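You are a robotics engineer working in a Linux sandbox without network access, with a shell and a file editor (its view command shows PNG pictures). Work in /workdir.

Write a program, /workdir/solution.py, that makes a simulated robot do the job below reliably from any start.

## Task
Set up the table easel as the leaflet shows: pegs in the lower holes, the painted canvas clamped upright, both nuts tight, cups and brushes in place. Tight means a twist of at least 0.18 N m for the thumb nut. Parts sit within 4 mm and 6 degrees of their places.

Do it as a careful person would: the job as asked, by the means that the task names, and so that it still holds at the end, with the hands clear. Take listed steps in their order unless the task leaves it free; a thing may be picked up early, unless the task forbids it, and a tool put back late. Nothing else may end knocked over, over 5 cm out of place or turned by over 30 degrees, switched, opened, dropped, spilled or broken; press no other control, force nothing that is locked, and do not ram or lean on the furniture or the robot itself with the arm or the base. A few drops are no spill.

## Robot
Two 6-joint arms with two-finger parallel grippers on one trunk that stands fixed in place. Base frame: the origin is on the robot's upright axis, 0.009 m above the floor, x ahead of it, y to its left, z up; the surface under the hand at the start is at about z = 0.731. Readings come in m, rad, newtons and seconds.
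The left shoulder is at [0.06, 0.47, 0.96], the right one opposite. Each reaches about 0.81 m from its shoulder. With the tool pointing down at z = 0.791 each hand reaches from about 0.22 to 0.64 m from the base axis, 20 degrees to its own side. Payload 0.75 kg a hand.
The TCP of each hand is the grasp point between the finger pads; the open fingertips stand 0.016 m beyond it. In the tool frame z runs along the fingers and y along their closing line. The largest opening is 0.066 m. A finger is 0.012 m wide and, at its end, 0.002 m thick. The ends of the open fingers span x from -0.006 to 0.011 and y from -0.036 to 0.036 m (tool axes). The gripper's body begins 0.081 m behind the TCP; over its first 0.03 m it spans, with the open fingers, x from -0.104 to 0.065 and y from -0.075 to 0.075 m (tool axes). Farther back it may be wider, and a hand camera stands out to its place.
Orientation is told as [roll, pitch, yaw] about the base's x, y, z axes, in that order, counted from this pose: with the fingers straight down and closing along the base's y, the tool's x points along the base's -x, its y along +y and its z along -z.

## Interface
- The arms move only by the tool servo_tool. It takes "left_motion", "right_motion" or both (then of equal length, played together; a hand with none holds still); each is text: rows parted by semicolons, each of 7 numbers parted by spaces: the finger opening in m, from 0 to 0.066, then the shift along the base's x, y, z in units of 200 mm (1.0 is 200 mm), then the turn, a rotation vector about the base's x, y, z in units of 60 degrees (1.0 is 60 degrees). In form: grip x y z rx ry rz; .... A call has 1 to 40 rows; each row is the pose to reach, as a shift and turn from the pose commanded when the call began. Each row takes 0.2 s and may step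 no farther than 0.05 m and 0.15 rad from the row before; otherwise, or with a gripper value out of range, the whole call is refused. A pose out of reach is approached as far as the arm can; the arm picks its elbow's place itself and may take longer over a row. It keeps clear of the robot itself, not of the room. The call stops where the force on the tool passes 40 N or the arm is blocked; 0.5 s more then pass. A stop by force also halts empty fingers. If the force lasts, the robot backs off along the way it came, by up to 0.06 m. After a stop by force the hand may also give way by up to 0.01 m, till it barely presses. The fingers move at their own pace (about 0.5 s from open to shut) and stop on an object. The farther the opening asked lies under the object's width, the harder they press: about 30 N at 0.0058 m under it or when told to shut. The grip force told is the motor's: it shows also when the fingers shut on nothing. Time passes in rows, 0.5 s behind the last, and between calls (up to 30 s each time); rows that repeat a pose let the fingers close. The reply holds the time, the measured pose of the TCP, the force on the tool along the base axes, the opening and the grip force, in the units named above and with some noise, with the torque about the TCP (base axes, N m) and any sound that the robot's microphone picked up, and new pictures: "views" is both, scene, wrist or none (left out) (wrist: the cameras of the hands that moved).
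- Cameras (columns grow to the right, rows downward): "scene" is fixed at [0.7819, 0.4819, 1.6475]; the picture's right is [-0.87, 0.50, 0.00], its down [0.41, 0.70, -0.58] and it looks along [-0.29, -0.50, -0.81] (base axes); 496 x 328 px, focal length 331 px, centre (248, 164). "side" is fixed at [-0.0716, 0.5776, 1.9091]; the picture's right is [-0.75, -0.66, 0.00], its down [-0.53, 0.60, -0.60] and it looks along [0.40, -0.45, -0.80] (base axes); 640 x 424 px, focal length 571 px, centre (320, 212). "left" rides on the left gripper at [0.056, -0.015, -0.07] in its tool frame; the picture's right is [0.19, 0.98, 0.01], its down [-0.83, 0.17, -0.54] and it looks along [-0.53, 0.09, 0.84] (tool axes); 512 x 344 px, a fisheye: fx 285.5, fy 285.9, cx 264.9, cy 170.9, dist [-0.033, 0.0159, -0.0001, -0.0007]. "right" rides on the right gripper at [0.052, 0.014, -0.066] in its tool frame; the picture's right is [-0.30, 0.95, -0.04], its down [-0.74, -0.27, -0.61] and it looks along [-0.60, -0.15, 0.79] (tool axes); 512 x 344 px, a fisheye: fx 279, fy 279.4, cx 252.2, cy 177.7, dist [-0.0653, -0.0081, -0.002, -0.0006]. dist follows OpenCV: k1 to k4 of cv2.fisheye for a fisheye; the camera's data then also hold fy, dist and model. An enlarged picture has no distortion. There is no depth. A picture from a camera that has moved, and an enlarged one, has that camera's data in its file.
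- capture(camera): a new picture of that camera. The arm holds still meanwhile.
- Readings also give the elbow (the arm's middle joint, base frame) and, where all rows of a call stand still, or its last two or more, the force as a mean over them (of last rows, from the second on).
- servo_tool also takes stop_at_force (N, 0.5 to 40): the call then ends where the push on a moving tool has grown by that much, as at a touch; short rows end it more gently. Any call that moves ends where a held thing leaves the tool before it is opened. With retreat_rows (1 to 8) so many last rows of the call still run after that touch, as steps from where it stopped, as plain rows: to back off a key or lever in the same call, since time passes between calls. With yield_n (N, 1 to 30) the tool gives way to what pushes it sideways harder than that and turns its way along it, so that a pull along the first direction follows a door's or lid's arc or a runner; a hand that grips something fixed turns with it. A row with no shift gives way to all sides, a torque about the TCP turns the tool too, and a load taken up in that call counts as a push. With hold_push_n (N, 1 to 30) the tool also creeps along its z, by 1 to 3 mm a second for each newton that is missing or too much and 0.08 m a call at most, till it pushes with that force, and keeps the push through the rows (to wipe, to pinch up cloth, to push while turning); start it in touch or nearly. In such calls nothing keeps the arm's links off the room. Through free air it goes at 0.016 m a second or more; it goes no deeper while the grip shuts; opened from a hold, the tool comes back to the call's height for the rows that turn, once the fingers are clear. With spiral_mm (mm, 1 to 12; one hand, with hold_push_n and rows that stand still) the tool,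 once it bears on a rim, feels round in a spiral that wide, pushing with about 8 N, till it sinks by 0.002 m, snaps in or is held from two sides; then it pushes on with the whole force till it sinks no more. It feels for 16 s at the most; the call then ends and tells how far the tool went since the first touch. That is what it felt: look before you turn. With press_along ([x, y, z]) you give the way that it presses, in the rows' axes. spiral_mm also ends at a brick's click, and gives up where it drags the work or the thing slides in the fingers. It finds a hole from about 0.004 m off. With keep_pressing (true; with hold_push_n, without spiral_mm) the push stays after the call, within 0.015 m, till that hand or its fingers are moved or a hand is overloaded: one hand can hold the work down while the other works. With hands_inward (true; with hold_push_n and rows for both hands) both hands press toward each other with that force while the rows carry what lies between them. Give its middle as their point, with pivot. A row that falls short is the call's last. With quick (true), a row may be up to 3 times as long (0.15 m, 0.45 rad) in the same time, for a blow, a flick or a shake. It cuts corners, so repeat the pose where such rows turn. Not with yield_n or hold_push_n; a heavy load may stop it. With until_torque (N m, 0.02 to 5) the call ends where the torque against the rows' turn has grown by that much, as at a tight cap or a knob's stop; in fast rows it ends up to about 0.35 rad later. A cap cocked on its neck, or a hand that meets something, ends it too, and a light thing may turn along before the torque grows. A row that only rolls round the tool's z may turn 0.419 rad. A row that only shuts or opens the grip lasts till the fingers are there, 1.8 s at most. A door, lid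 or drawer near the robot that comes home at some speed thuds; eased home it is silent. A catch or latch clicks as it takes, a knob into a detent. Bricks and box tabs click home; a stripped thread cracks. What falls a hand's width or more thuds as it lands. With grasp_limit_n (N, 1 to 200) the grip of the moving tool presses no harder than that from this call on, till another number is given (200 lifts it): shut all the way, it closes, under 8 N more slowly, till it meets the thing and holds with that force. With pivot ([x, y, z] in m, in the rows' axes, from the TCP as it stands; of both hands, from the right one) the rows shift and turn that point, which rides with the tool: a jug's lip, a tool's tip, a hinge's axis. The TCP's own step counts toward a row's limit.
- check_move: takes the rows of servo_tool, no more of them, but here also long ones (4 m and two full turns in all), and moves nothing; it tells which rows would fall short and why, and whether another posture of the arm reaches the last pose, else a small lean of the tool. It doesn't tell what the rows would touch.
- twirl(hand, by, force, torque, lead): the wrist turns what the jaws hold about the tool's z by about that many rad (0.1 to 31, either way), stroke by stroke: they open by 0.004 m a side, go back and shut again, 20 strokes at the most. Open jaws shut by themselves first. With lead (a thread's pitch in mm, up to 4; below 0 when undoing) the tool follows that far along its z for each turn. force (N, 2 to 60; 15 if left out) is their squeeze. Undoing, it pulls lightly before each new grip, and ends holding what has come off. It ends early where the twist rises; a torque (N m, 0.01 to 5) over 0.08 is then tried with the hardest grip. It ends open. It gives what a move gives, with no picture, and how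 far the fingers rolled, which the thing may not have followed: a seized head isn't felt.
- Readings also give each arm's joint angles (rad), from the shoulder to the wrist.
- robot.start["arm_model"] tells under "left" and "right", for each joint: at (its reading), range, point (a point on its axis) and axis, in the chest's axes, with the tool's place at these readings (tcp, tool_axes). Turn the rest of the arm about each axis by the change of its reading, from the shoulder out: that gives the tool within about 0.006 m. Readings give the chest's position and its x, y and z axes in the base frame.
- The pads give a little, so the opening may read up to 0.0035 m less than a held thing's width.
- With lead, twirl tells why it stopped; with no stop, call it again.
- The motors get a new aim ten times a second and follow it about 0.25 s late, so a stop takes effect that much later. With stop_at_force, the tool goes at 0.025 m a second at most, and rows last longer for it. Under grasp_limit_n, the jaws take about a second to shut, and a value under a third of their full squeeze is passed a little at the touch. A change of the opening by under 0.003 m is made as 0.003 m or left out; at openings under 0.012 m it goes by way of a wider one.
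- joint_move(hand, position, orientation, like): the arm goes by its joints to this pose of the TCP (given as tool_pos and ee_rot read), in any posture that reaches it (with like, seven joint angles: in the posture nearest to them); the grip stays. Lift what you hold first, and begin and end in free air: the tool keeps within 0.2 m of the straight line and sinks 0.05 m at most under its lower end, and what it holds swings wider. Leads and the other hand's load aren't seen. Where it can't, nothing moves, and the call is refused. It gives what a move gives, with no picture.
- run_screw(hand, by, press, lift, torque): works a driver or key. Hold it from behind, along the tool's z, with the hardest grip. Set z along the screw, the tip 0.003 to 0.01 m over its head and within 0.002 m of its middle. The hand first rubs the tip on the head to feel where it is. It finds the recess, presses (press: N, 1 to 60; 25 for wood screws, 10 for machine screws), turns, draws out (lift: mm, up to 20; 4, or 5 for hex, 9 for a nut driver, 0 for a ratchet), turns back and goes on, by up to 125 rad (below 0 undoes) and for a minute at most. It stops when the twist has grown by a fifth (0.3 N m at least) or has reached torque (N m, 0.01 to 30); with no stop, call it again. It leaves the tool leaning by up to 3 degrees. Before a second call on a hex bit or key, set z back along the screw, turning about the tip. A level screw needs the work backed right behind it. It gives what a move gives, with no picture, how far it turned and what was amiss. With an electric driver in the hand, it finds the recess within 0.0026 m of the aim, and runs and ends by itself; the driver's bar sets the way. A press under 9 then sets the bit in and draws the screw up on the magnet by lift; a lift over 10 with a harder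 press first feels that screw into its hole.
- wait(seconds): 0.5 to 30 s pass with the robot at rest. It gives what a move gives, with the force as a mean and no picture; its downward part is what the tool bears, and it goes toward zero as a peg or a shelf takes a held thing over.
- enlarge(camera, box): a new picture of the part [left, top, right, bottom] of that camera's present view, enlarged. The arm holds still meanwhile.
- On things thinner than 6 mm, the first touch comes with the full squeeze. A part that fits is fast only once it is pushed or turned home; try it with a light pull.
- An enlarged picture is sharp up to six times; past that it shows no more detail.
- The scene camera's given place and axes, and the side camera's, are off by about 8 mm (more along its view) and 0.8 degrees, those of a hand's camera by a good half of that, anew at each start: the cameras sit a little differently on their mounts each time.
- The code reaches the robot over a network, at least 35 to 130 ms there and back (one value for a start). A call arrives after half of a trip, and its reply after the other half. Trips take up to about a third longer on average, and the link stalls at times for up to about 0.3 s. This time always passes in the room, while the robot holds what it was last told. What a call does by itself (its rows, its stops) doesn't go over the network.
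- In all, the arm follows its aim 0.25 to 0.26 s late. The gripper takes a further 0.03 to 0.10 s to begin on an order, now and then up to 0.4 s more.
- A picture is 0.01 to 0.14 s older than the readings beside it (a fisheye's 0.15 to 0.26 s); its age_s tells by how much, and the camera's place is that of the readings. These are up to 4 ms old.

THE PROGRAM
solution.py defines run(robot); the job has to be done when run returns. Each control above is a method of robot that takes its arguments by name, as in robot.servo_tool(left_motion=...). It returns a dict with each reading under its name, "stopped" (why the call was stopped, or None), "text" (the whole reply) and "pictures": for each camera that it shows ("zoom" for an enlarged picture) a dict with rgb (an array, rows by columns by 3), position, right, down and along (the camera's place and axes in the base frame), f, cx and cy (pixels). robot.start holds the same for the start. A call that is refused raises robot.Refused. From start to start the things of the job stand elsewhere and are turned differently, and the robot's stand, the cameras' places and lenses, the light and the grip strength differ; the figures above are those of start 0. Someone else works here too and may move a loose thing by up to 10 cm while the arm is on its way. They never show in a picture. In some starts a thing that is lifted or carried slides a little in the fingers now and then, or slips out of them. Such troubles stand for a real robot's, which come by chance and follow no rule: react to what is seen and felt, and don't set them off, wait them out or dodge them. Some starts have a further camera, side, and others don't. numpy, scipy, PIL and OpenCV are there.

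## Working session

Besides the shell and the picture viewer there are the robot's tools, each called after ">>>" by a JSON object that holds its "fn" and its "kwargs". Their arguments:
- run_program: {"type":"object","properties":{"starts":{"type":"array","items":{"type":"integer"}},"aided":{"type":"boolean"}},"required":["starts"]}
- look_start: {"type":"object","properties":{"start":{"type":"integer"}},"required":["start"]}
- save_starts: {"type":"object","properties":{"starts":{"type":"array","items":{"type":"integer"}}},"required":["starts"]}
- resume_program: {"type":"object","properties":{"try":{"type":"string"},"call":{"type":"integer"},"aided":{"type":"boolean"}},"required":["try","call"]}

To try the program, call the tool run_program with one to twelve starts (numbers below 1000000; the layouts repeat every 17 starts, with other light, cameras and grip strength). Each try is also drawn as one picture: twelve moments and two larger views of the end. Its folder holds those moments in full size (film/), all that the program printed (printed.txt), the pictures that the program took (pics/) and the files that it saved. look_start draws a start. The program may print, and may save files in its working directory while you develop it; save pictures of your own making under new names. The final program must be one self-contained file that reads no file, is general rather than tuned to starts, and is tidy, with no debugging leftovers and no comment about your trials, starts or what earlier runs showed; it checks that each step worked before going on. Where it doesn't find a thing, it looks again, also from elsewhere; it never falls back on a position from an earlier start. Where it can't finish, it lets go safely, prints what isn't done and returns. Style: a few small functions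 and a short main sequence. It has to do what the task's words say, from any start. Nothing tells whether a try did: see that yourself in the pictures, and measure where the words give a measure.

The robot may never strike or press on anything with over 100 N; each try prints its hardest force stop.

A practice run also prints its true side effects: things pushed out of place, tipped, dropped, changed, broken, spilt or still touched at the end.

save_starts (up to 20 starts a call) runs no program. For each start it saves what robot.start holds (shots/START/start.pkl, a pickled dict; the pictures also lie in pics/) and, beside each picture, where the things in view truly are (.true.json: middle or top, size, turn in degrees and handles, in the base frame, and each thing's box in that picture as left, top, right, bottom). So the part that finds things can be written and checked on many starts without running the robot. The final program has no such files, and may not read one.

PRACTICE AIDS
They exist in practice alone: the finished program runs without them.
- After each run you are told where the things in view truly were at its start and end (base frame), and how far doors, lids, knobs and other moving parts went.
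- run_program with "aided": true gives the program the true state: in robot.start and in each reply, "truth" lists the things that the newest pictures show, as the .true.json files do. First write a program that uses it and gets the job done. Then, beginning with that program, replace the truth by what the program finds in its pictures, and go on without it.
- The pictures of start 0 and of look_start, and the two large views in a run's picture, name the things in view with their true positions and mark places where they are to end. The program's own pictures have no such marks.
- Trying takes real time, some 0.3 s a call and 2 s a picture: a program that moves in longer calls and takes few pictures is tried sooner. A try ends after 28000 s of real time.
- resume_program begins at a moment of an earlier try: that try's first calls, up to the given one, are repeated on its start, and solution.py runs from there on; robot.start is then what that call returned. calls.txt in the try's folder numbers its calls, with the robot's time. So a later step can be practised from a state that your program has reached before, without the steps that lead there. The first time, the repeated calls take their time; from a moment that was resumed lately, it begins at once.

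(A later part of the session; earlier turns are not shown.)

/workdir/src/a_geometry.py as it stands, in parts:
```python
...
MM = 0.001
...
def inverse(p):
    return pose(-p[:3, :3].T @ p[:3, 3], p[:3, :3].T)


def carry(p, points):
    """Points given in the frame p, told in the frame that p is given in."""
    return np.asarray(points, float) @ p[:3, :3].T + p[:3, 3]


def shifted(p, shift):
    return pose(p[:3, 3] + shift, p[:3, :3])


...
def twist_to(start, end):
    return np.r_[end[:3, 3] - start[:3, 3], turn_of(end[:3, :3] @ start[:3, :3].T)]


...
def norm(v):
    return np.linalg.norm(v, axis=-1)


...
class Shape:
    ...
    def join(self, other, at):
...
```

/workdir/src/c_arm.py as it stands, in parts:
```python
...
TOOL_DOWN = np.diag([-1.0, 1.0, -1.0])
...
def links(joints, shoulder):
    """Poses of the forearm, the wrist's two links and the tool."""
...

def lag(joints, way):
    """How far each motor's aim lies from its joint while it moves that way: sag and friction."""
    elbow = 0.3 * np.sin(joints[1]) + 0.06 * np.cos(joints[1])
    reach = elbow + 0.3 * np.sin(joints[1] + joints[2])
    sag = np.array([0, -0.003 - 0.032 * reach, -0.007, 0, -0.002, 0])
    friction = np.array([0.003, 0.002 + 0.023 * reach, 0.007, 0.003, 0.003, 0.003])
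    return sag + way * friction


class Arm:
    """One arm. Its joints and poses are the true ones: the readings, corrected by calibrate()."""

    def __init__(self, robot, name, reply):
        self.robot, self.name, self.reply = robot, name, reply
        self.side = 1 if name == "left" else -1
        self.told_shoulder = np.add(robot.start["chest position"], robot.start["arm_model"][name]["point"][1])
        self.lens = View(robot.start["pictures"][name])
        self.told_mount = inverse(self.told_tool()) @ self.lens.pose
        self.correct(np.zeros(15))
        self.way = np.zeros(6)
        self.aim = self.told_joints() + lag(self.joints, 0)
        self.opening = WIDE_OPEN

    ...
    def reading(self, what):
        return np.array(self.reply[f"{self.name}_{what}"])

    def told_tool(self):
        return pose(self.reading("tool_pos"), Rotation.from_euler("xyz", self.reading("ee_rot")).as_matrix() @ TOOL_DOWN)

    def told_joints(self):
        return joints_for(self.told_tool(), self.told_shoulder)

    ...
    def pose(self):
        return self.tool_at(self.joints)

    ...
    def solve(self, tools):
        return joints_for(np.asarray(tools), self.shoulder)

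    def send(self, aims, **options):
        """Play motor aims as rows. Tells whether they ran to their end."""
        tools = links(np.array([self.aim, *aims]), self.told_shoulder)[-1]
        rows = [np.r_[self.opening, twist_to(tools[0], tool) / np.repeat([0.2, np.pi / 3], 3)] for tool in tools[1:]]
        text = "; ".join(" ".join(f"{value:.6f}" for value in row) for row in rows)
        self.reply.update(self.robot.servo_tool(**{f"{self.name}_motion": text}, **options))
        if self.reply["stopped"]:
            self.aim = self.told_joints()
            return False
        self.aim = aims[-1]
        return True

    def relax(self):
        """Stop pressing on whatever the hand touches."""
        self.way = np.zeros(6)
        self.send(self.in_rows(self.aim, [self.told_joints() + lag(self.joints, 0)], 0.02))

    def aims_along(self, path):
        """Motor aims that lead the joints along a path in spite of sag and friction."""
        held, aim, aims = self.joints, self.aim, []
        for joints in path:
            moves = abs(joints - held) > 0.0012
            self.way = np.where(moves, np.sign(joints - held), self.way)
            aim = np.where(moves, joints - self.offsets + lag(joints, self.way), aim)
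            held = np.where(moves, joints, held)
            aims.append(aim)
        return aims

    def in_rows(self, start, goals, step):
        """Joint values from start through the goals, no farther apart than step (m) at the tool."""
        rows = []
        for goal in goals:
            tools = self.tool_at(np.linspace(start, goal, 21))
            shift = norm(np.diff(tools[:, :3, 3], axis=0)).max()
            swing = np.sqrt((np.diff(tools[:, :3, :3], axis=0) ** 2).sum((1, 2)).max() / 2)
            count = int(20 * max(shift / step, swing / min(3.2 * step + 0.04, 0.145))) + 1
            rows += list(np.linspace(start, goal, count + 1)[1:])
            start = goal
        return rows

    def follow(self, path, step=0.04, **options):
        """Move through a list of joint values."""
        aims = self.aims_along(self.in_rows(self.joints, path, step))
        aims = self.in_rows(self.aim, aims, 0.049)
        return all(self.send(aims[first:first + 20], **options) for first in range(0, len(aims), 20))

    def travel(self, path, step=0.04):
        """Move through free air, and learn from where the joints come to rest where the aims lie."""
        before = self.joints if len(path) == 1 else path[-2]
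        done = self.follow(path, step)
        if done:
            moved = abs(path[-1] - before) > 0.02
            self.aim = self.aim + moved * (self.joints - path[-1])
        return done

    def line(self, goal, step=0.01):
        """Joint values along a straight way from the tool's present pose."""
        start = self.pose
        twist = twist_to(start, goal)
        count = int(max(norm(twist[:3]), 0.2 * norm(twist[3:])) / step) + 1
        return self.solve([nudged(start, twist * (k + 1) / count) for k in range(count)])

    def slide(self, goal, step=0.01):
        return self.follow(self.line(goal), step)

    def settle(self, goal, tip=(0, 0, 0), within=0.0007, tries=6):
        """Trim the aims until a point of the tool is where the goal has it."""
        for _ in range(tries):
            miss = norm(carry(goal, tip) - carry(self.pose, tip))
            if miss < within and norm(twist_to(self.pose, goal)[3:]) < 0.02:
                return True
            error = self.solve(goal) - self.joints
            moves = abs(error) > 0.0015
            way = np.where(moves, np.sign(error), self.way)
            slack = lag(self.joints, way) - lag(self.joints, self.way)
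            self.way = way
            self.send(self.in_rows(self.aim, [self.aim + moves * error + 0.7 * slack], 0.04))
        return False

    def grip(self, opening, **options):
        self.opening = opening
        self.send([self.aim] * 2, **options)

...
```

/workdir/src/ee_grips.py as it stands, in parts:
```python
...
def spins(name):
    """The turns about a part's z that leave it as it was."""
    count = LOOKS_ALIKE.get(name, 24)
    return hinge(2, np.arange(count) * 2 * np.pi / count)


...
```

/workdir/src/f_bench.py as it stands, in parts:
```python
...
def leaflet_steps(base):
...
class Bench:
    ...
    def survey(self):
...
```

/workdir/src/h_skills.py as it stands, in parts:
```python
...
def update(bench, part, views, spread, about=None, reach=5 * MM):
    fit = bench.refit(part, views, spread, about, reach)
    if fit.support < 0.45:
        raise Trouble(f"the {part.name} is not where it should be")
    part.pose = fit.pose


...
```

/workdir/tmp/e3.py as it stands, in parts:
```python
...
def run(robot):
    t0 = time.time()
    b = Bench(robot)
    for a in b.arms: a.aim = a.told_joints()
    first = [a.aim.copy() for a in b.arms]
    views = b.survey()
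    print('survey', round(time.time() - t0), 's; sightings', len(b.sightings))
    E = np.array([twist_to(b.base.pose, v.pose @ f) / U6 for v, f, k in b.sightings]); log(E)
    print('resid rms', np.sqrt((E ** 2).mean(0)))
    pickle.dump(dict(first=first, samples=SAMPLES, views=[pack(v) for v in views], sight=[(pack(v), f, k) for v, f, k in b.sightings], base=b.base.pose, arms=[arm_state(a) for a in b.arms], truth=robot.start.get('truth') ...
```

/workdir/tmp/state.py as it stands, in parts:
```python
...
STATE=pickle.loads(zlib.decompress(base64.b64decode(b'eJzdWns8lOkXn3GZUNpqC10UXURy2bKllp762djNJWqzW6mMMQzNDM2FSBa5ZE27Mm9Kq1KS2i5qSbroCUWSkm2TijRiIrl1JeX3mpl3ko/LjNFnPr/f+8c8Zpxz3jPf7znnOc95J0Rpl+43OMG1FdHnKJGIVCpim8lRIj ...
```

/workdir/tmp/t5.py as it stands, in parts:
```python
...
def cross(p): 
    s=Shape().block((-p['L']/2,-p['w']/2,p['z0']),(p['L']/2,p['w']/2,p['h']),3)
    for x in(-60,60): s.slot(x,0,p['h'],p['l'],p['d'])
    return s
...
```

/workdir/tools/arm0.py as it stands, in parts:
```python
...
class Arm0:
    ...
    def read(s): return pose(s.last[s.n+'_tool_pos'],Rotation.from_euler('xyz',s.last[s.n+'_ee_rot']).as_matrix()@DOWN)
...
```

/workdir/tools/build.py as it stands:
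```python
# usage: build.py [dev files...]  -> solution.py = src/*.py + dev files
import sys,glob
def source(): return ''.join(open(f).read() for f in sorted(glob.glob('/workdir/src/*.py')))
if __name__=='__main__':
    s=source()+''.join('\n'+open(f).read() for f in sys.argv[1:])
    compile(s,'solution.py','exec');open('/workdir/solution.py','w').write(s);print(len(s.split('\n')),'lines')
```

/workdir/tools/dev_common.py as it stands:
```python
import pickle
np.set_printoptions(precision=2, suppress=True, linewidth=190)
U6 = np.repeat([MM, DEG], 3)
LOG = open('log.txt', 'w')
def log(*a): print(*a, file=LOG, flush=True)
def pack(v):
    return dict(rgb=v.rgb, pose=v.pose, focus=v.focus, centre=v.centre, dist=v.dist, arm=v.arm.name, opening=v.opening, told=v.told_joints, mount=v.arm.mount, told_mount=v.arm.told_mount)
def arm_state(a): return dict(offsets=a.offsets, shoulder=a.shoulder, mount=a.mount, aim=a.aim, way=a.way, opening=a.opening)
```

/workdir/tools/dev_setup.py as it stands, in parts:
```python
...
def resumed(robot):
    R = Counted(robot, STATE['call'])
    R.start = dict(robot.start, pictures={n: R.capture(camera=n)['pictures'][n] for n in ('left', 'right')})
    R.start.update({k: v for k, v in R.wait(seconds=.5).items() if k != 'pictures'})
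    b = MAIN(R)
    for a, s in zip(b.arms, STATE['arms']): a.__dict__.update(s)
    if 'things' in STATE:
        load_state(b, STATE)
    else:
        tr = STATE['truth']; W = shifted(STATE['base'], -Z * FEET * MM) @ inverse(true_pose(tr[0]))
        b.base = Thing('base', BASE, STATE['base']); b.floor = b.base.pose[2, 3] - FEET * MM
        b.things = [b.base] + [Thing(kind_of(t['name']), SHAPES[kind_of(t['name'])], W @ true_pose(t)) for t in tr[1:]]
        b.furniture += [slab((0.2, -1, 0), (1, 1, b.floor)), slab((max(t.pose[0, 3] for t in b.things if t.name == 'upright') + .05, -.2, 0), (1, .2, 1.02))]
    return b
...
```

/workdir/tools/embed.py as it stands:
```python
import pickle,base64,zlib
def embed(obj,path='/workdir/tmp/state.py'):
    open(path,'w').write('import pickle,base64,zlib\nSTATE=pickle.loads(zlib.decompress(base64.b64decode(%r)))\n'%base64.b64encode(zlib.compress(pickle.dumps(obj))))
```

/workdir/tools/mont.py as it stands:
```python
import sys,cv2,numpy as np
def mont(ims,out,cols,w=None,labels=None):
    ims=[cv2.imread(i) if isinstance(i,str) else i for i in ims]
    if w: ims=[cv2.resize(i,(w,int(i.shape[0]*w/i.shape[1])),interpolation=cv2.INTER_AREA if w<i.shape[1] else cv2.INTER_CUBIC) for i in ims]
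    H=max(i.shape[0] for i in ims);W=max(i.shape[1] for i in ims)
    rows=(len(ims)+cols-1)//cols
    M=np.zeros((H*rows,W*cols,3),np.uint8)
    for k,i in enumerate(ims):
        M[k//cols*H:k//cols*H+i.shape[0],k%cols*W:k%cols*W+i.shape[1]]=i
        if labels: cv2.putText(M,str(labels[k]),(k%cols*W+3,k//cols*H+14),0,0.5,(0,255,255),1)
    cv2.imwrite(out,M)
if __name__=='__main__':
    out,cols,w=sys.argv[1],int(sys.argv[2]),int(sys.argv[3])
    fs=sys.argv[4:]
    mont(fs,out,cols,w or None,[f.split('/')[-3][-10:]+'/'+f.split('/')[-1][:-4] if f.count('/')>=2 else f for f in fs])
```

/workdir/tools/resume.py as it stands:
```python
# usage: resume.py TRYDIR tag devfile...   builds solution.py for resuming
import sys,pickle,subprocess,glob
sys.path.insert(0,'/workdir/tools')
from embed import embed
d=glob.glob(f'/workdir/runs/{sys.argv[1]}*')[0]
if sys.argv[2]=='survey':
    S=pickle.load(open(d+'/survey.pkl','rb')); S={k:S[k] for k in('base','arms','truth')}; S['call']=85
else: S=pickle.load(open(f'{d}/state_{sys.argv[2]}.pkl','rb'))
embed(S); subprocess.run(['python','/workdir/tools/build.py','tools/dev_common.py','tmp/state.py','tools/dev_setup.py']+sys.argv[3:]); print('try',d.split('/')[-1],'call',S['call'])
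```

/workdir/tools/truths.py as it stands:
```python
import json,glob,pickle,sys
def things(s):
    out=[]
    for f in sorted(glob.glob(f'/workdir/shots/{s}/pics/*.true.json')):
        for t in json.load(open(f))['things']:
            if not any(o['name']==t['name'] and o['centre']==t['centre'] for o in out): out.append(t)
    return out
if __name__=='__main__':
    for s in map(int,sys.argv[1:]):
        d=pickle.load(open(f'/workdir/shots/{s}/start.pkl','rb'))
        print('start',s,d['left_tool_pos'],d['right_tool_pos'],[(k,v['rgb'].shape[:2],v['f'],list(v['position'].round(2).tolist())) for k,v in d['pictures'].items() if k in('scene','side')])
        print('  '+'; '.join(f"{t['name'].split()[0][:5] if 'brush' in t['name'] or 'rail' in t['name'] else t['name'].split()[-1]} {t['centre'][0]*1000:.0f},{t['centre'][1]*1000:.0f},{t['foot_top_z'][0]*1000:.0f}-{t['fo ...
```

View /workdir/start0/pics/000_side.png

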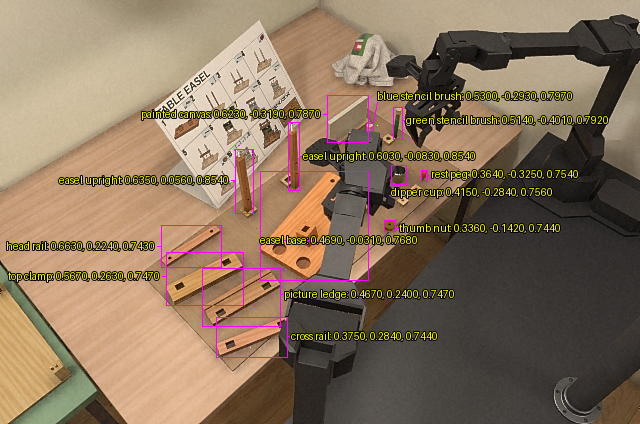

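```bash
cd /workdir && python -c "
import cv2
im=cv2.imread('tmp/leafA.png');print(im.shape);cv2.imwrite('tmp/m.png',cv2.resize(im,None,fx=1400/im.shape[1],fy=1400/im.shape[1],interpolation=cv2.INTER_AREA))"; python tools/truths.py 0 1 2 3 4 5 6 7 8 9 10 11 12 13 14 15 16 | grep -v ^start | cut -c1-520
```

```text
(1700, 3000, 3)
  base 469,-31,737-799 y-83; upright 635,56,737-972 y87; peg 364,-325,737-771 y-155; upright 603,-83,737-972 y98; peg 355,12,737-771 y116; cross 375,284,737-751 y65; ledge 467,240,737-758 y76; clamp 567,263,737-757 y-106; head 663,224,737-749 y-98; canvas 623,-319,737-837 y87; cup 415,-284,737-775 y107; cup 499,-517,731-769 y-92; blue 530,-293,737-858 y-135; green 514,-401,737-848 y-108; yello 503,-238,737-838 y-61; nut 336,-142,737-752 y-28
  base 466,-111,746-809 y-100; upright 633,-15,746-981 y88; peg 344,-102,746-780 y-111; upright 627,-155,746-981 y88; peg 488,-358,746-780 y-129; cross 379,175,746-760 y88; ledge 453,174,746-767 y76; clamp 574,167,746-766 y91; head 647,174,746-758 y-78; canvas 628,-390,746-846 y88; cup 441,-288,746-784 y114; cup 396,-554,740-778 y34; blue 531,-430,746-867 y90; green 531,-321,746-857 y120; yello 504,-392,746-847 y-60; nut 389,-398,746-761 y12
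  base 408,69,736-799 y-87; upright 566,175,736-971 y94; peg 553,-152,736-770 y-166; upright 576,35,736-971 y-89; peg 312,-53,736-770 y40; cross 257,412,736-750 y-89; ledge 383,350,736-757 y87; clamp 476,368,736-756 y81; head 576,388,736-748 y62; canvas 601,-199,736-836 y94; cup 318,-275,736-774 y47; cup 355,-318,736-774 y149; blue 491,-295,736-857 y-172; green 493,-167,736-847 y110; yello 501,-205,736-837 y105; nut 587,-300,736-751 y-1
  base 416,-30,751-814 y-93; upright 598,81,751-986 y85; peg 305,-33,751-785 y102; upright 587,-59,751-986 y85; peg 286,-228,751-785 y96; cross 341,265,751-765 y66; ledge 445,237,751-772 y100; clamp 533,221,751-771 y83; head 617,339,751-763 y154; canvas 578,-294,751-851 y85; cup 351,-268,751-789 y-24; cup 420,-451,745-783 y-45; blue 478,-286,751-872 y-66; green 483,-221,751-862 y-146; yello 451,-360,751-852 y47; nut 414,-275,751-766 y-113
  base 417,66,751-813 y-83; upright 565,190,751-986 y80; peg 324,-67,751-785 y-16; upright 586,52,751-986 y103; peg 464,-142,751-785 y-51; cross 275,289,751-765 y-96; ledge 470,360,751-772 y-69; clamp 368,324,751-771 y86; head 581,395,751-763 y-14; canvas 627,-210,751-851 y95; cup 450,-186,751-789 y-147; cup 534,-340,751-789 y-142; blue 526,-305,751-872 y147; green 526,-132,751-862 y49; yello 508,-237,751-852 y49; nut 572,-212,751-766 y-111
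  base 369,-55,743-805 y-95; upright 558,25,743-978 y85; peg 463,-303,743-777 y-159; upright 546,-115,743-978 y85; peg 577,-359,737-771 y-66; cross 297,244,743-757 y85; ledge 410,234,743-764 y88; clamp 492,226,743-763 y81; head 582,149,743-755 y56; canvas 537,-350,743-843 y85; cup 327,-250,743-781 y24; cup 362,-452,743-781 y143; blue 410,-400,743-864 y41; green 433,-367,743-854 y142; yello 443,-277,743-844 y68; nut 259,-349,743-758 y21
  base 456,-51,740-803 y78; upright 631,79,740-975 y86; peg 535,-260,740-774 y90; upright 619,-60,740-975 y85; peg 369,-223,740-774 y99; cross 361,251,740-754 y84; ledge 451,269,740-761 y78; clamp 555,270,740-760 y-82; head 644,275,740-752 y91; canvas 609,-295,740-840 y85; cup 419,-250,740-779 y-107; cup 458,-471,734-773 y-64; blue 500,-326,740-861 y17; green 509,-287,740-851 y-66; yello 515,-222,740-841 y-64; nut 619,-404,740-755 y-27
  base 373,-8,740-803 y-87; upright 572,103,740-975 y88; peg 594,-341,740-774 y-36; upright 567,-37,740-975 y88; peg 334,-288,740-774 y-79; cross 310,292,740-754 y86; ledge 402,280,740-761 y83; clamp 485,259,740-760 y93; head 575,267,740-752 y101; canvas 568,-272,740-840 y88; cup 262,-61,732-783 y-17 T20; cup 423,-391,740-778 y-89; blue 453,-247,740-861 y-156; green 470,-203,740-851 y160; yello 465,-333,740-841 y52; nut 259,-396,733-752 y-125 T7
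  base 424,-158,750-812 y-72; upright 576,-32,750-985 y87; peg 284,-70,750-784 y-51; upright 569,-172,750-985 y-96; peg 499,-415,750-784 y-54; cross 302,176,750-764 y86; ledge 425,164,750-771 y81; clamp 517,159,750-770 y-82; head 595,209,750-762 y132; canvas 568,-407,750-850 y87; cup 285,-118,750-788 y32; cup 367,-482,750-788 y-72; blue 468,-402,750-871 y85; green 449,-330,750-861 y-77; yello 465,-467,750-851 y-9; nut 285,-283,750-765 y-3
  base 399,24,736-799 y-77; upright 561,131,736-971 y110; peg 304,-15,736-770 y-107; upright 593,-9,736-971 y91; peg 311,-134,736-770 y-20; cross 336,283,736-750 y-87; ledge 400,285,736-757 y99; clamp 493,308,736-756 y-91; head 592,231,736-748 y-65; canvas 609,-244,736-836 y91; cup 304,-97,736-774 y-127; cup 543,-347,736-774 y-154; blue 511,-312,736-857 y-157; green 514,-267,736-847 y-139; yello 508,-203,736-837 y144; nut 456,-161,736-751 y-68
  base 416,-8,740-802 y-88; upright 581,99,740-975 y-84; peg 493,-237,740-774 y52; upright 569,-37,740-975 y100; peg 306,-231,734-768 y-9; cross 305,254,740-754 y-93; ledge 487,246,740-761 y110; clamp 377,248,740-760 y-93; head 562,278,740-752 y96; canvas 631,-273,740-840 y96; cup 444,-286,740-778 y-112; cup 586,-357,740-778 y-108; blue 539,-348,740-861 y111; green 527,-308,740-851 y158; yello 525,-219,740-841 y69; nut 325,-333,729-760 y-5 T37
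  base 390,-57,742-804 y-87; upright 581,-12,742-977 y78; peg 247,-331,736-770 y107; upright 575,-155,742-977 y-90; peg 260,-363,742-776 y64; cross 365,249,742-756 y73; ledge 648,227,742-763 y-147; clamp 509,199,742-762 y-115; head 461,221,742-754 y64; canvas 560,-360,742-842 y83; cup 385,-245,742-780 y139; cup 498,-415,742-780 y-47; blue 461,-348,742-863 y18; green 453,-413,742-853 y41; yello 473,-259,742-843 y-147; nut 403,-340,742-757 y176
  base 391,-45,740-802 y107; upright 617,47,740-975 y92; peg 472,-289,740-774 y6; upright 593,-110,740-975 y88; peg 324,-233,740-774 y-167; cross 354,242,740-754 y-100; ledge 440,248,740-761 y-95; clamp 552,205,740-760 y106; head 673,262,734-756 y23 T4; canvas 622,-328,740-840 y89; cup 564,-297,740-778 y-42; cup 594,-427,740-778 y-91; blue 501,-319,740-861 y25; green 512,-283,740-851 y172; yello 522,-413,740-841 y-123; nut 308,-328,728-759 y-51 T30
  base 417,55,750-812 y-87; upright 590,172,750-985 y95; peg 301,-315,744-778 y178; upright 594,32,750-985 y92; peg 307,-31,750-784 y-35; cross 324,426,750-764 y-109; ledge 390,337,750-771 y-110; clamp 489,376,750-770 y-96; head 604,392,750-762 y-89; canvas 611,-203,750-850 y92; cup 463,-169,750-788 y134; cup 455,-246,750-788 y-80; blue 494,-252,750-871 y154; green 511,-206,750-861 y-156; yello 509,-141,750-851 y-44; nut 552,-182,750-765 y-35
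  base 423,-110,755-818 y97; upright 552,20,755-990 y90; peg 271,-335,755-789 y-55; upright 552,-120,755-990 y90; peg 283,-422,755-789 y64; cross 327,224,755-769 y86; ledge 402,194,755-776 y91; clamp 475,216,755-775 y98; head 581,284,755-767 y-148; canvas 562,-355,755-855 y90; cup 296,-238,755-793 y70; cup 350,-536,749-787 y12; blue 442,-434,755-876 y-14; green 484,-350,755-866 y41; yello 462,-290,755-856 y90; nut 284,-154,755-770 y24
  base 428,-25,751-814 y-77; upright 600,100,751-986 y96; peg 336,-110,751-785 y-2; upright 613,-39,751-986 y96; peg 357,-273,751-785 y49; cross 291,297,751-765 y-67; ledge 385,238,751-772 y94; clamp 489,256,751-771 y122; head 592,388,751-763 y10; canvas 644,-273,751-851 y95; cup 316,-177,744-792 y-15 T15; cup 591,-321,751-789 y102; blue 550,-346,751-872 y-106; green 519,-236,751-862 y-168; yello 544,-282,751-852 y-39; nut 350,-435,744-763 y18 T7
  base 415,-43,754-816 y-84; upright 587,71,754-989 y70; peg 585,-305,754-788 y-160; upright 576,-97,754-989 y83; peg 259,-335,754-788 y-52; cross 366,220,754-768 y65; ledge 450,255,754-775 y79; clamp 549,227,754-774 y86; head 633,242,754-766 y-117; canvas 556,-332,754-854 y83; cup 370,-247,754-792 y-118; cup 501,-359,754-792 y-139; blue 458,-356,754-875 y-180; green 470,-300,754-865 y129; yello 459,-231,754-855 y109; nut 296,-55,754-769 y-112
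```

View /workdir/tmp/m.png

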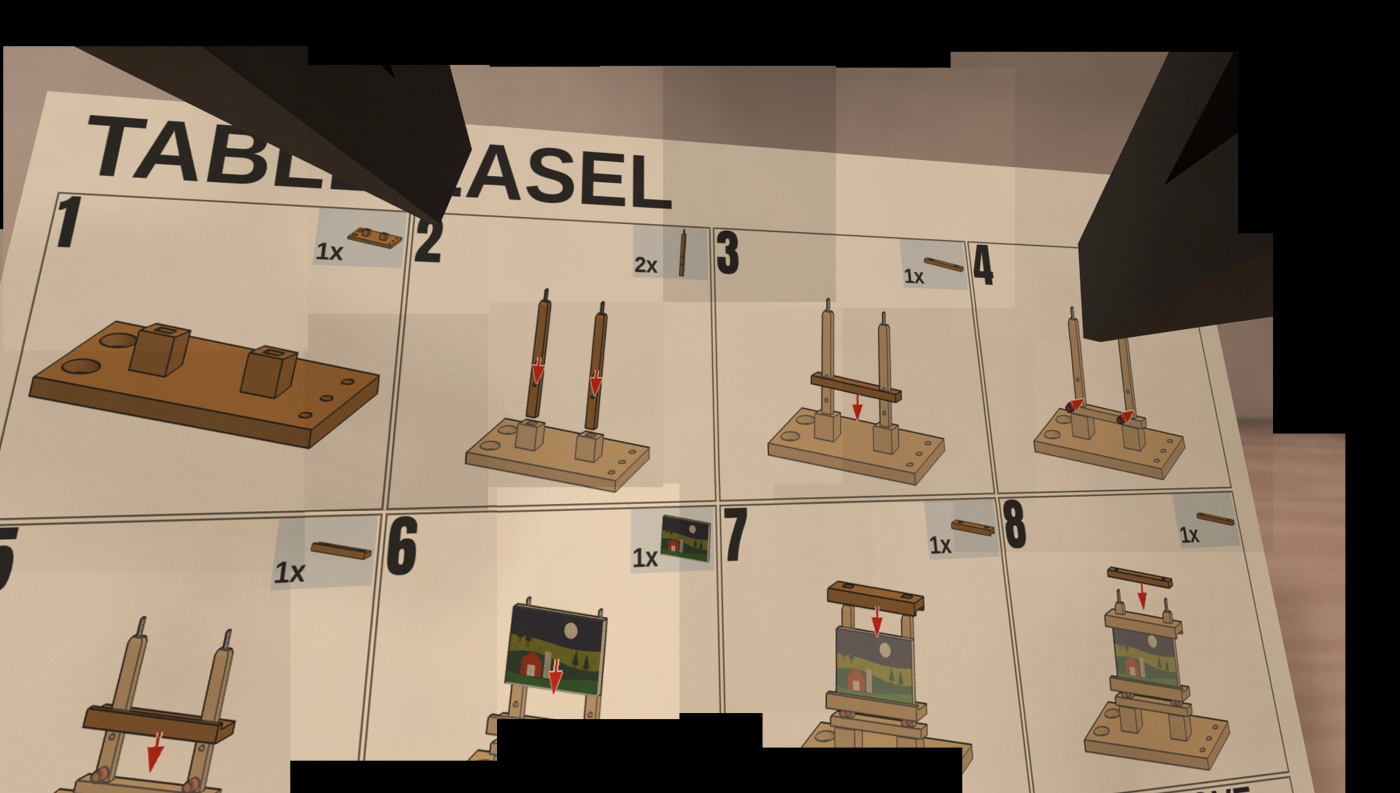

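```bash
cd /workdir && cat tmp/c7.py tmp/c8.py; python tmp/c7.py | tail -30; sed -n 1,12p runs/020_start6/calls.txt | cut -c1-260; python - <<'E'
import pickle,numpy as np
d=pickle.load(open('/workdir/shots/0/start.pkl','rb'))
m=d['arm_model']['left']
for k,v in m.items(): print(k,v)
E
```

```text
exec(open('/workdir/tools/lib.py').read())
def jac(q,sh): T=links(q,sh)[-1]; return np.array([twist_to(T,links(q+e*1e-5,sh)[-1]) for e in np.eye(6)]).T/1e-5
def height(q):
    fo,fk,wr,tl=links(q,np.zeros(3)); return 0.9*fo[...,2,3]+ (0.4+0.55)*fk[...,2,3]+0.35*tl[...,2,3]
def grav(q): return (height(q+np.eye(6)*1e-5)-height(q))/1e-5*9.81
for f in sorted(glob.glob('runs/020*/survey.pkl')):
    S=pickle.load(open(f,'rb'))
    for n,s in(('left',1),('right',-1)):
        sh=np.array([.06,.47*s,.96]); A=[];y=[]
        for name,aim,q,d,done,F,T in S['samples']:
            if name!=n: continue
            J=jac(q,sh); Ji=np.linalg.inv(J); g=grav(q); w=np.sign(d); R=links(q,sh)[-1][:3,:3]
            H=np.c_[np.diag(g)[:,1:5],np.diag(w),np.diag(w*abs(g))[:,1:3],Ji[:,:3],Ji[:,3:]@R]
            C=Ji@np.diag(np.repeat([.8,2],3)**2)@Ji.T+np.diag(.7**2+(abs(d)<.04)*15.**2); W=np.linalg.cholesky(np.linalg.inv(C)).T
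            A.append(W@H); y.append(W@(aim-q)*1000)
        A=np.vstack(A); y=np.concatenate(y); x=np.linalg.solve(A.T@A+np.eye(A.shape[1])*.01,A.T@y)
        print(f[9:16],n[0],'sag',x[:4],'f',x[4:10].round(1),'h',x[10:12],'bias',x[12:].round(1),'chi',(y-A@x).std().round(2))
print(grav(np.array([.887,.5,1.41,-.66,.83,1.06])))
exec(open('/workdir/tools/lib.py').read())
S=pickle.load(open('runs/020_start6/survey.pkl','rb'))
for name,aim,q,d,done,F,T in S['samples']:
    if name=='left' and (abs(aim-q).max()>.08 or not done): print(aim,q,d,done,F)
ims=[]
for n in (6,10):
    S=pickle.load(open(f'runs/020_start{n}/survey.pkl','rb'))
    print([(v['arm'][0],'fish' if v['dist'] is not None else 'zoom') for v,_,_ in S['sight']])
    for k in (0,1,2,6,7,8):
        v=unpack(S['views'][k]); f=Fit([v],BASE,S['base'],[.01]*3+[.03]*3,reach=5*MM); print(k,round(f.support,2),f.count,end=' | ')
        if k in(0,2,6): ims.append(draw(v,[(BASE,S['base'])]))
    print()
import json
for f in sorted(glob.glob('runs/020_start7/pics/*.png'))[:20]:
    if int(f.split('/')[-1][:3])>0: ims.append(cv2.imread(f)) if len(ims)<9 else 0
cv2.imwrite('tmp/m.png',np.vstack([np.hstack(ims[k:k+3]) for k in(0,3,6)]))
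start10 l sag [ 2.96  0.92 12.78 18.03] f [2.1 7.5 0.8 5.4 4.9 5.7] h [0.63 1.13] bias [  0.2   0.1 -11.6 -20.2  11.7  -1.2] chi 1.24
start10 r sag [ 2.52  1.69 16.49 16.91] f [0.2 7.1 7.7 4.3 2.4 3.6] h [0.99 0.  ] bias [ 0.3 -0.6 -6.2 12.2 10.3  0.2] chi 1.19
start12 l sag [ 2.41  1.7  17.63  7.83] f [-0.9  2.7 -1.5  5.   5.7  1.7] h [1.37 2.45] bias [ -0.6   0.5  -8.7 -19.5  11.5  -1.4] chi 1.01
start12 r sag [ 2.06  2.58 24.12  6.69] f [0.1 5.6 8.1 3.5 4.2 3.7] h [ 0.81 -0.34] bias [-0.4 -0.9 -4.6  8.4 10.6 -0.1] chi 1.15
start15 l sag [ 2.69  1.21 11.29  7.94] f [-0.2  7.9 -5.   5.3  3.9  3.4] h [0.74 3.28] bias [  0.5   0.2 -10.1 -17.7  12.3  -2.2] chi 1.18
start15 r sag [ 2.52  1.73 19.62  8.42] f [0.8 6.  1.3 3.1 3.8 3.5] h [1.01 2.08] bias [ 0.6 -0.5 -4.6  7.5 12.7 -0.7] chi 1.02
start2/ l sag [ 2.36  2.06 10.32  5.54] f [-0.9  9.5  0.8  4.8  3.9  3.6] h [0.76 2.38] bias [  0.4   0.8  -6.  -15.9   9.3  -2.2] chi 1.02
start2/ r sag [ 2.56  2.06 10.37  0.95] f [-0.8  2.8  5.4  3.5  4.1  2.4] h [1.25 0.45] bias [ 0.  -1.3 -6.6 13.8 12.   0.2] chi 1.09
start6/ l sag [  16.36  -36.74 -235.84  -15.39] f [ 25.9 158.9 -53.7  53.5  53.7  73.8] h [-14.87  21.74] bias [ 38.1 -19.7 -20.  -56.1  18.1  34.3] chi 51.43
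start6/ r sag [ 2.59  1.43 12.53  7.57] f [0.4 9.  4.6 3.7 3.8 3.5] h [0.61 0.94] bias [-0.4 -1.2 -6.5 11.5 15.3  0.8] chi 1.05
[ 0.   -8.14 -3.91 -0.29 -0.18  0.  ]
1 2.8 s servo_tool
2 4.5 s servo_tool
3 5.6 s wait
4 5.6 s capture
5 6.8 s servo_tool
6 7.8 s wait
7 7.9 s capture
8 9.2 s servo_tool
9 10.3 s wait
10 10.3 s capture
11 12.3 s servo_tool
12 13.4 s wait
at [1.06116, 0.31294, 0.0, 1.14633, -0.00017, 1.7003, 1.05662]
range [[-3.05433, 3.05433], [-1.81514, 1.22173], [0.0, 0.0], [0.03491, 3.10669], [-3.05433, 3.05433], [-1.8326, 2.19911], [-3.05433, 3.05433]]
point [[0.06, 0.47, -0.0481], [0.06, 0.47, 0.0], [0.06, 0.47, 0.0], [0.1327, 0.3399, 0.2671], [0.2297, 0.1664, 0.2893], [0.2782, 0.0797, 0.3005], [0.2773, 0.0813, 0.1957]]
axis [[0.0, 0.0, -1.0], [0.8729, 0.4879, 0.0], [0.0, 0.0, 0.0], [0.8729, 0.4879, 0.0], [-0.4849, 0.8675, -0.1113], [0.8729, 0.4879, 0.0002], [0.0086, -0.0158, 0.9998]]
slides [False, False, False, False, False, False, False]
tcp [0.2765, 0.0828, 0.1008]
tool_axes [[-1.0, 0.0037, 0.0078], [0.0038, 0.9999, 0.0158], [-0.0078, 0.0158, -0.9998]]
```

```bash
cd /workdir && python - <<'E'
exec(open('tools/lib.py').read())
S=pickle.load(open('runs/020_start6/survey.pkl','rb'))
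for s in S['samples']:
    if s[0]=='left': print(s[1], (s[1]-s[2])*1000, s[4], s[5])
E
grep -n -i "short\|blocked\|stop" runs/020_start6/calls.txt | cut -c1-300 | head
```

```text
[-0.65  0.45  0.86 -0.15  1.78 -0.65] [ -3.22 -26.97  10.74  -0.88  -2.13   7.57] True [ 0.1 -0.3 -1.7]
[-0.85  0.53  0.63  0.12  1.7  -0.81] [  2.77 -18.51  39.22   6.78 -26.06  -7.  ] True [-3.   2.7 -2.6]
[-0.78  0.35  1.08 -0.29  1.82 -0.8 ] [  1.7  -20.    23.85  -2.12   0.79   8.67] True [ 3.  -3.3  1.3]
[-0.35  0.34  1.    0.04  1.66 -0.34] [ -6.61 -22.76   7.38  21.17 -14.22  -0.64] True [-0.4  1.4 -1.3]
[-0.16  0.07  1.42  0.04  1.71 -0.17] [ -4.65 -17.23  29.49  17.19 -15.65   0.9 ] True [ 2.2 -0.5  1.2]
[-0.1   0.01  1.59 -0.04  1.89 -0.1 ] [ -3.54 -11.4   29.53  13.61 -20.23   0.29] True [3.4 0.  0.5]
[ 0.24 -0.49  1.99  0.    1.62  0.24] [ -7.67 -14.41  41.85  24.44 -38.15  -7.73] True [1.  0.  1.4]
[-1.02  0.68  0.79  0.03  1.27 -2.45] [ 12.66 -19.65  39.03 -25.6  -47.11   7.62] True [-3.5  4.7 -1.8]
[-0.84  0.23  1.79 -0.72  0.41 -2.02] [  14.98  -15.21   29.67 -144.76  -20.92  141.43] True [ 2.4 -2.6 -0.9]
[-1.31  0.58  1.16  0.74  1.27  0.62] [-10.    -5.77  30.19  42.8  -29.89 -40.44] True [-1.6  4.4 -0.6]
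[-1.41  0.98  0.51  0.83  1.52  1.99] [  -3.69 -132.7   271.77   12.87 -129.38 -114.43] True [-1.   2.6 -0.2]
[-1.09  0.31  1.51  0.34  0.71  2.81] [ 304.2  -815.09 1287.87 -467.49 -947.69  639.84] True [-0.6  1.   0. ]
```

```bash
cd /workdir && cat > tmp/e4.py <<'E'
def jm(a, aim):
    T = links(aim, a.told_shoulder)[-1]
    r = a.robot.joint_move(hand=a.name, position=T[:3, 3].tolist(), orientation=Rotation.from_matrix(T[:3, :3] @ TOOL_DOWN).as_euler('xyz').tolist(), like=a.reading('joint angles').tolist())
    a.reply.update(r); a.aim = aim
def run(robot):
    b = resumed(robot); R = b.arms[1]; R.slide(shifted(R.pose, Z * .04)); R.relax(); a0 = R.aim.copy(); T0 = links(a0, R.told_shoulder)[-1]
    amp = np.array([.006, .022, .014, .010, .006, .01])
    R.robot.talk = True
    for k in range(6):
        for s in (-2, 0):
            jm(R, a0 + amp * s); R.robot.talk = False
            log(s, twist_to(T0, R.told_tool()) / U6, (R.aim - R.told_joints()) * 1000, R.reply['time_s'])
    for k in range(12):
        jm(R, a0 + .001 * k); log(k, twist_to(T0, R.told_tool()) / U6, (R.aim - R.told_joints()) * 1000, R.reply['time_s'])
E
python tools/resume.py 018 hover182 tools/dev_trace.py tmp/e4.py
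```

```text
1483 lines
try 018_start0 call 182
```

>>> {"fn": "resume_program", "kwargs": {"try": "018_start0", "call": 182}}

```text
start 0: the program ran to its end; ended at 338 s after 29 calls; force stops 0; side effects: easel post1 is still touched; picture: runs/021_start0/film.png
truly, at the start (base frame, m): easel base middle [0.469, -0.031, 0.768], turned -83.0 degrees; easel upright middle [0.635, 0.056, 0.854], turned 87.0 degrees; rest peg middle [0.364, -0.325, 0.754], turned -155.0 degrees; easel upright middle [0.603, -0.083, 0.854], turned 98.0 degrees; rest peg middle [0.355, 0.012, 0.754], turned 116.0 degrees; cross rail middle [0.375, 0.284, 0.744], turned 65.0 degrees; picture ledge middle [0.467, 0.24, 0.747], turned 76.0 degrees; top clamp middle [0.567, 0.263, 0.747], turned -106.0 degrees; head rail middle [0.663, 0.224, 0.743], turned -98.0 degrees; painted canvas middle [0.623, -0.319, 0.787], turned 87.0 degrees; dipper cup middle [0.415, -0.284, 0.756], turned 107.0 degrees; dipper cup middle [0.499, -0.517, 0.75], turned -92.0 degrees; blue stencil brush middle [0.53, -0.293, 0.797], turned -135.0 degrees; green stencil brush middle [0.514, -0.401, 0.792], turned -108.0 degrees; yellow stencil brush middle [0.503, -0.238, 0.787], turned -61.0 degrees; thumb nut middle [0.336, -0.142, 0.744], turned -28.0 degrees
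truly, at the end (base frame, m): easel base middle [0.469, -0.031, 0.768], turned -83.0 degrees; easel upright middle [0.477, 0.03, 0.877], turned 97.0 degrees; rest peg middle [0.364, -0.325, 0.754], turned -155.0 degrees; easel upright middle [0.489, -0.083, 0.962], turned 99.0 degrees; rest peg middle [0.355, 0.012, 0.754], turned 116.0 degrees; cross rail middle [0.375, 0.284, 0.744], turned 65.0 degrees; picture ledge middle [0.467, 0.24, 0.747], turned 76.0 degrees; top clamp middle [0.567, 0.263, 0.747], turned -106.0 degrees; head rail middle [0.663, 0.224, 0.743], turned -98.0 degrees; painted canvas middle [0.623, -0.319, 0.787], turned 87.0 degrees; dipper cup middle [0.415, -0.284, 0.756], turned 107.0 degrees; dipper cup middle [0.499, -0.517, 0.75], turned -92.0 degrees; blue stencil brush middle [0.53, -0.293, 0.797], turned -135.0 degrees; green stencil brush middle [0.514, -0.401, 0.792], turned -108.0 degrees; yellow stencil brush middle [0.503, -0.238, 0.787], turned -61.0 degrees; thumb nut middle [0.336, -0.142, 0.744], turned -28.0 degrees
```

```bash
cd /workdir && cat $(ls -d runs/* | tail -1)/log.txt | cut -c1-400
```

```text
CALL 188 joint_move  [('stopped', None), ('time_s', 319.4)]
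-2 [ 7.35 -1.57 11.01  0.1  -1.63  0.67] [ -2.55 -33.78 -19.35  -2.62  -3.42  -6.33] 319.4
0 [ 0.95 -0.97 -3.49 -0.21  0.36 -0.08] [ 3.38 -6.48  1.56 -4.73  0.25  4.46] 320.3
-2 [ 7.05  0.13 10.01 -0.16 -1.46  1.  ] [ -4.37 -39.12 -12.28  -7.53  -6.84   3.58] 321.1
0 [ 1.05 -0.67 -2.89  0.    0.23 -0.16] [ 3.05 -5.37  0.66 -2.48  2.56 -0.57] 321.9
-2 [ 6.95 -0.67  9.91 -0.1  -1.56  0.75] [ -4.49 -37.53 -16.18  -2.66  -6.21  -4.84] 322.7
0 [ 0.85 -1.07 -3.29 -0.1   0.09 -0.16] [ 2.29 -4.67 -2.97  3.09  3.93 -4.85] 323.5
-2 [ 7.25 -1.37 10.21  0.02 -1.29  0.78] [ -1.44 -35.91 -15.86 -11.6   -5.66   3.24] 324.3
0 [ 1.45 -0.87 -3.29 -0.3   0.16  0.1 ] [ 3.43 -6.64  1.09 -0.59  2.51  5.06] 325.1
-2 [ 7.45 -0.77 10.01 -0.04 -1.43  0.94] [ -2.16 -37.24 -15.31  -8.65  -3.83   3.21] 326.0
0 [ 0.25 -1.27 -3.69 -0.3   0.16 -0.24] [ 0.93 -5.39 -2.46  3.58 -0.58 -5.39] 326.8
-2 [ 7.35 -1.37  9.61 -0.19 -1.34  0.77] [ -2.28 -38.09 -14.52  -8.46  -8.04   2.37] 327.6
0 [ 0.65 -1.57 -4.09 -0.24  0.29 -0.11] [ 3.18 -5.23 -3.16 -0.88  2.51  0.05] 328.4
0 [ 0.05 -1.57 -5.19 -0.27  0.46 -0.17] [ 2.64 -6.34 -3.85 -2.89  1.58 -0.37] 329.2
1 [-0.15 -1.87 -5.69 -0.3   0.57 -0.17] [ 4.12 -5.27 -3.88 -3.87  2.64  2.08] 329.9
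2 [-1.05 -1.97 -6.89 -0.41  0.67 -0.24] [ 3.58 -4.99 -5.13 -1.74  2.39 -0.05] 330.7
3 [-1.55 -1.57 -8.39 -0.42  0.72 -0.24] [ 3.45 -6.03 -5.53  0.38  4.99 -2.17] 331.4
4 [-2.45 -1.67 -9.29 -0.36  0.85 -0.34] [ 3.62 -4.5  -7.68  0.42  6.66 -4.54] 332.2
5 [ -4.15  -2.77 -12.09  -0.81   1.46  -0.59] [ 3.64 -6.8  -6.14 -6.32 -2.61  0.65] 333.0
6 [ -5.15  -1.67 -12.69  -0.9    1.44  -0.55] [ 1.31 -7.6  -4.3  -3.08 -3.35 -1.33] 333.7
7 [ -5.05  -1.77 -12.59  -0.85   1.45  -0.74] [ 2.23 -7.14 -1.96 -1.89 -4.42 -3.32] 334.5
8 [ -5.65  -1.37 -13.09  -0.79   1.41  -0.7 ] [ 1.83 -5.85 -3.62  1.36 -0.97 -6.09] 335.3
9 [ -6.55  -1.97 -14.89  -0.86   1.68  -0.59] [ 3.54 -4.39 -7.68 -1.85  2.84 -1.77] 336.0
10 [ -6.85  -1.77 -15.69  -0.86   1.68  -0.47] [ 4.13 -3.72 -8.99  0.09  6.84 -1.32] 336.8
11 [ -7.55  -1.97 -16.69  -0.91   1.97  -0.7 ] [ 4.63 -4.44 -6.47 -3.31  3.08 -0.61] 337.6
```

```bash
cd /workdir && python - <<'E'
exec(open('tools/lib.py').read())
a0,D=pickle.load(open('runs/019_start0/D.pkl','rb'))
sh=np.array([.06,-.47,.96])
for tag in('oneway','dither'):
    E=np.array([twist_to(links(a0+d[1],sh)[-1],links(a0+d[2],sh)[-1])/U6 for d in D if d[0]==tag])
    print(tag,E.mean(0),E.std(0),np.diff(E,axis=0).std(0)/2**.5)
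    if tag=='oneway': print(E[:,:3].T)
E
```

```text
oneway [ 3.24 -2.89 -1.83 -0.18  0.12 -0.1 ] [0.81 0.82 0.81 0.11 0.12 0.12] [0.89 0.8  0.91 0.14 0.11 0.13]
[[ 3.28  3.83  3.83  2.06  2.04  3.97  2.85  1.65  3.75  3.65  4.11  3.01  3.64  2.82  4.65  2.71]
 [-2.19 -4.09 -3.34 -3.48 -3.45 -3.38 -3.93 -2.7  -2.34 -2.72 -1.8  -1.06 -4.08 -2.57 -2.6  -2.49]
 [-1.47 -3.69 -1.37 -2.09 -2.76 -2.11 -2.48 -0.26 -2.08 -2.03 -1.13 -0.98 -1.6  -2.74 -1.31 -1.26]]
dither [  0.45  -4.26 -13.47  -1.15   1.2   -0.27] [0.75 0.77 1.64 0.2  0.18 0.19] [0.74 0.69 1.88 0.22 0.21 0.18]
```

```bash
cd /workdir && python - <<'E'
s=open('src/c_arm.py').read()
a=s.index('def lag(joints, way):'); b=s.index('class Arm:')
s=s[:a]+'''def mechanics(joints):
    """The tool's twist for a turn of each joint, and gravity's torque (N m) on each."""
    forearm, fork, _, tool = links(joints + np.vstack([np.zeros(6), np.eye(6) * 1e-5]), np.zeros(3))
    height = 0.9 * forearm[:, 2, 3] + 0.95 * fork[:, 2, 3] + 0.35 * tool[:, 2, 3]
    spin = (tool[1:, :3, :3] @ tool[0, :3, :3].T)[:, (2, 0, 1), (1, 2, 0)]
    return np.c_[tool[1:, :3, 3] - tool[0, :3, 3], spin].T / 1e-5, 9.81 * (height[1:] - height[0]) / 1e-5


class Lag:
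    """How far each motor's aim lies from its joint, through sag and friction. It is learnt as the arm moves."""

    def __init__(self):
        # mrad for each joint: sag by load, friction, friction by load, and a rest that drifts
        self.values = np.ravel([(0, 2.5, 2.5, 15, 9, 0), (2.5, 7, 2.5, 3.5, 3, 3), (0, 1, 0.8, 0, 0, 0), [0] * 6]) / 1000
        self.doubt = np.diag(np.ravel([(0, 0.5, 0.8, 6, 6, 0), (1, 3, 2, 1, 1, 1), (0, 0.3, 0.6, 0, 0, 0), [1] * 6]) ** 2) / 1e6

    def terms(self, joints, way):
        load = mechanics(joints)[1]
        return np.hstack([np.diag(term) for term in (load, way, way * abs(load), np.ones(6))])

    def __call__(self, joints, way):
        return self.terms(joints, way) @ self.values

    def learn(self, joints, way, seen, moved):
        """Take in the lag seen after the joints have moved by so much through free air."""
        scatter = np.linalg.solve(mechanics(joints)[0], np.diag(np.repeat([0.0008, 0.002], 3)))
        noise = scatter @ scatter.T + np.diag(np.where(moved * way > 0.003, 0.001, 0.03) ** 2)
        self.doubt[18:, 18:] += np.eye(6) * 1e-6 * min(norm(moved), 1)
        terms = self.terms(joints, way)
        gain = np.linalg.solve(terms @ self.doubt @ terms.T + noise, terms @ self.doubt).T
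        self.values += gain @ np.clip(seen - terms @ self.values, -0.015, 0.015)
        self.doubt -= gain @ terms @ self.doubt


'''+s[b:]
s=s.replace('''        self.way = np.zeros(6)
        self.aim = self.told_joints() + lag(self.joints, 0)
''','''        self.lag, self.way = Lag(), np.zeros(6)
        self.aim, self.sure = self.told_joints(), False
''')
a=s.index('    def send(self'); b=s.index('    def in_rows(')
s=s[:a]+'''    def send(self, aims, **options):
        """Play motor aims as rows. Tells whether they ran to their end."""
        tools = links(np.array([self.aim, *aims]), self.told_shoulder)[-1]
        rows = [np.r_[self.opening, twist_to(tools[0], tool) / np.repeat([0.2, np.pi / 3], 3)] for tool in tools[1:]]
        text = "; ".join(" ".join(f"{value:.6f}" for value in row) for row in rows)
        self.reply.update(self.robot.servo_tool(**{f"{self.name}_motion": text}, **options))
        self.aim = aims[-1]
        ended = not self.reply["stopped"] and norm(tools[-1][:3, 3] - self.reading("tool_pos")) < 0.06
        if not ended or "hold_push_n" in options:
            self.aim, self.sure = self.told_joints(), False
        return ended

    def hop(self, aim):
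        """Set the motors' aims outright. This scatters less than rows do, but is for small steps in free air."""
        tool = links(aim, self.told_shoulder)[-1]
        self.reply.update(self.robot.joint_move(
            hand=self.name, position=tool[:3, 3].tolist(), like=self.reading("joint angles").tolist(),
            orientation=Rotation.from_matrix(tool[:3, :3] @ TOOL_DOWN).as_euler("xyz").tolist()))
        self.aim, self.sure = aim, True

    def aim_for(self, joints):
        return joints - self.offsets + self.lag(joints, self.way)

    def relax(self):
        """Stop pressing on whatever the hand touches."""
        self.way = np.zeros(6)
        self.send(self.in_rows(self.aim, [self.aim_for(self.joints)], 0.02))

    def aims_along(self, path):
        """Motor aims that lead the joints along a path in spite of sag and friction."""
        held, aims = self.joints, []
        for joints in path:
            moves = abs(joints - held) > 0.0012
            self.way = np.where(moves, np.sign(joints - held), self.way)
            held = np.where(moves, joints, held)
            aims.append(self.aim_for(joints))
        return aims

'''+s[b:]
a=s.index('    def travel(self'); b=s.index('    def line(')
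s=s[:a]+'''    def learn(self, before):
        self.lag.learn(self.joints, self.way, self.aim - self.told_joints(), self.joints - before)

    def travel(self, path, step=0.04):
        """Move through free air, slowing down at the end."""
        if not self.sure:
            self.hop(self.aim_for(self.joints))
        before, goal = [self.joints, *path][-2:]
        near = [goal + (before - goal) * min(rest / abs(before - goal).max(), 1) for rest in (0.05, 0.012)]
        done = self.follow([*path[:-1], *near, goal], step)
        if done:
            self.learn(before)
        return done

'''+s[b:]
a=s.index('    def settle(self'); b=s.index('    def grip(')
s=s[:a]+'''    def settle(self, goal, direction, tip, within, tries=8):
        """Come up to the goal along a direction until a point of the tool is that near to its line."""
        joints = self.solve(goal)
        back = self.solve(shifted(goal, -direction * 0.004)) - joints
        back += np.sign(back) * np.maximum(0.006 - abs(back), 0)
        for _ in range(tries):
            miss = carry(self.pose, tip) - carry(goal, tip)
            if norm(np.cross(miss, direction)) < within and abs(miss @ direction) < 2 * within:
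                return True
            self.follow([joints + back])
            before, self.way = self.joints, -np.sign(back)
            self.hop(self.aim_for(joints))
            self.learn(before)
        return False

'''+s[b:]
open('src/c_arm.py','w').write(s)
s=open('tools/dev_common.py').read()
s=s.replace("way=a.way, opening=a.opening)","way=a.way, opening=a.opening, lagv=(a.lag.values, a.lag.doubt), sure=a.sure)")
open('tools/dev_common.py','w').write(s)
s=open('tools/dev_setup.py').read()
s=s.replace("    if 'things' in STATE:","    for a in b.arms:\n        if hasattr(a, 'lagv'): a.lag.values, a.lag.doubt = a.lagv\n    if 'things' in STATE:")
open('tools/dev_setup.py','w').write(s)
E
cat > tmp/e4.py <<'E'
def run(robot):
    b = resumed(robot); R = b.arms[1]; part = next(t for t in b.things if t.holder is R); seat = leaflet_steps(b.base)[1]
    at = min(seat.pose @ spins(part.name), key=lambda p: norm(twist_to(p, part.pose)[3:])); ax = seat.pose[:3, 2]
    goal = lambda h, o=(0, 0): shifted(at, ax * (seat.depth + h * MM) + seat.pose[:3, :2] @ o * MM) @ inverse(part.local)
    where = lambda: carry(inverse(seat.pose), part.pose[:3, 3]) / MM - Z * seat.depth / MM
    for h in (60, 15, 50, 10):
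        R.travel([R.solve(goal(h))]); log(h, where(), R.lag.values.reshape(4, 6)[:, :3].ravel() * 1000)
    D = []
    for x in (-2.4, -1.2, 0, 1.2, 2.4):
      for y in (-2.4, -1.2, 0, 1.2, 2.4):
        n = R.robot.n; R.slide(goal(4, (x, y))); ok = R.settle(goal(3, (x, y)), -ax, part.local[:3, 3], .0007); w0 = where()
        R.slide(goal(-4, (x, y)), .002); w1 = where(); log((x, y), ok, R.robot.n - n, w0, w1, R.reading('wrist_force')); D.append((w0, w1))
        R.slide(goal(5, w1[:2]))
    pickle.dump(D, open('D.pkl', 'wb'))
E
python tools/resume.py 018 hover182 tools/dev_trace.py tmp/e4.py
```

```text
1526 lines
try 018_start0 call 182
```

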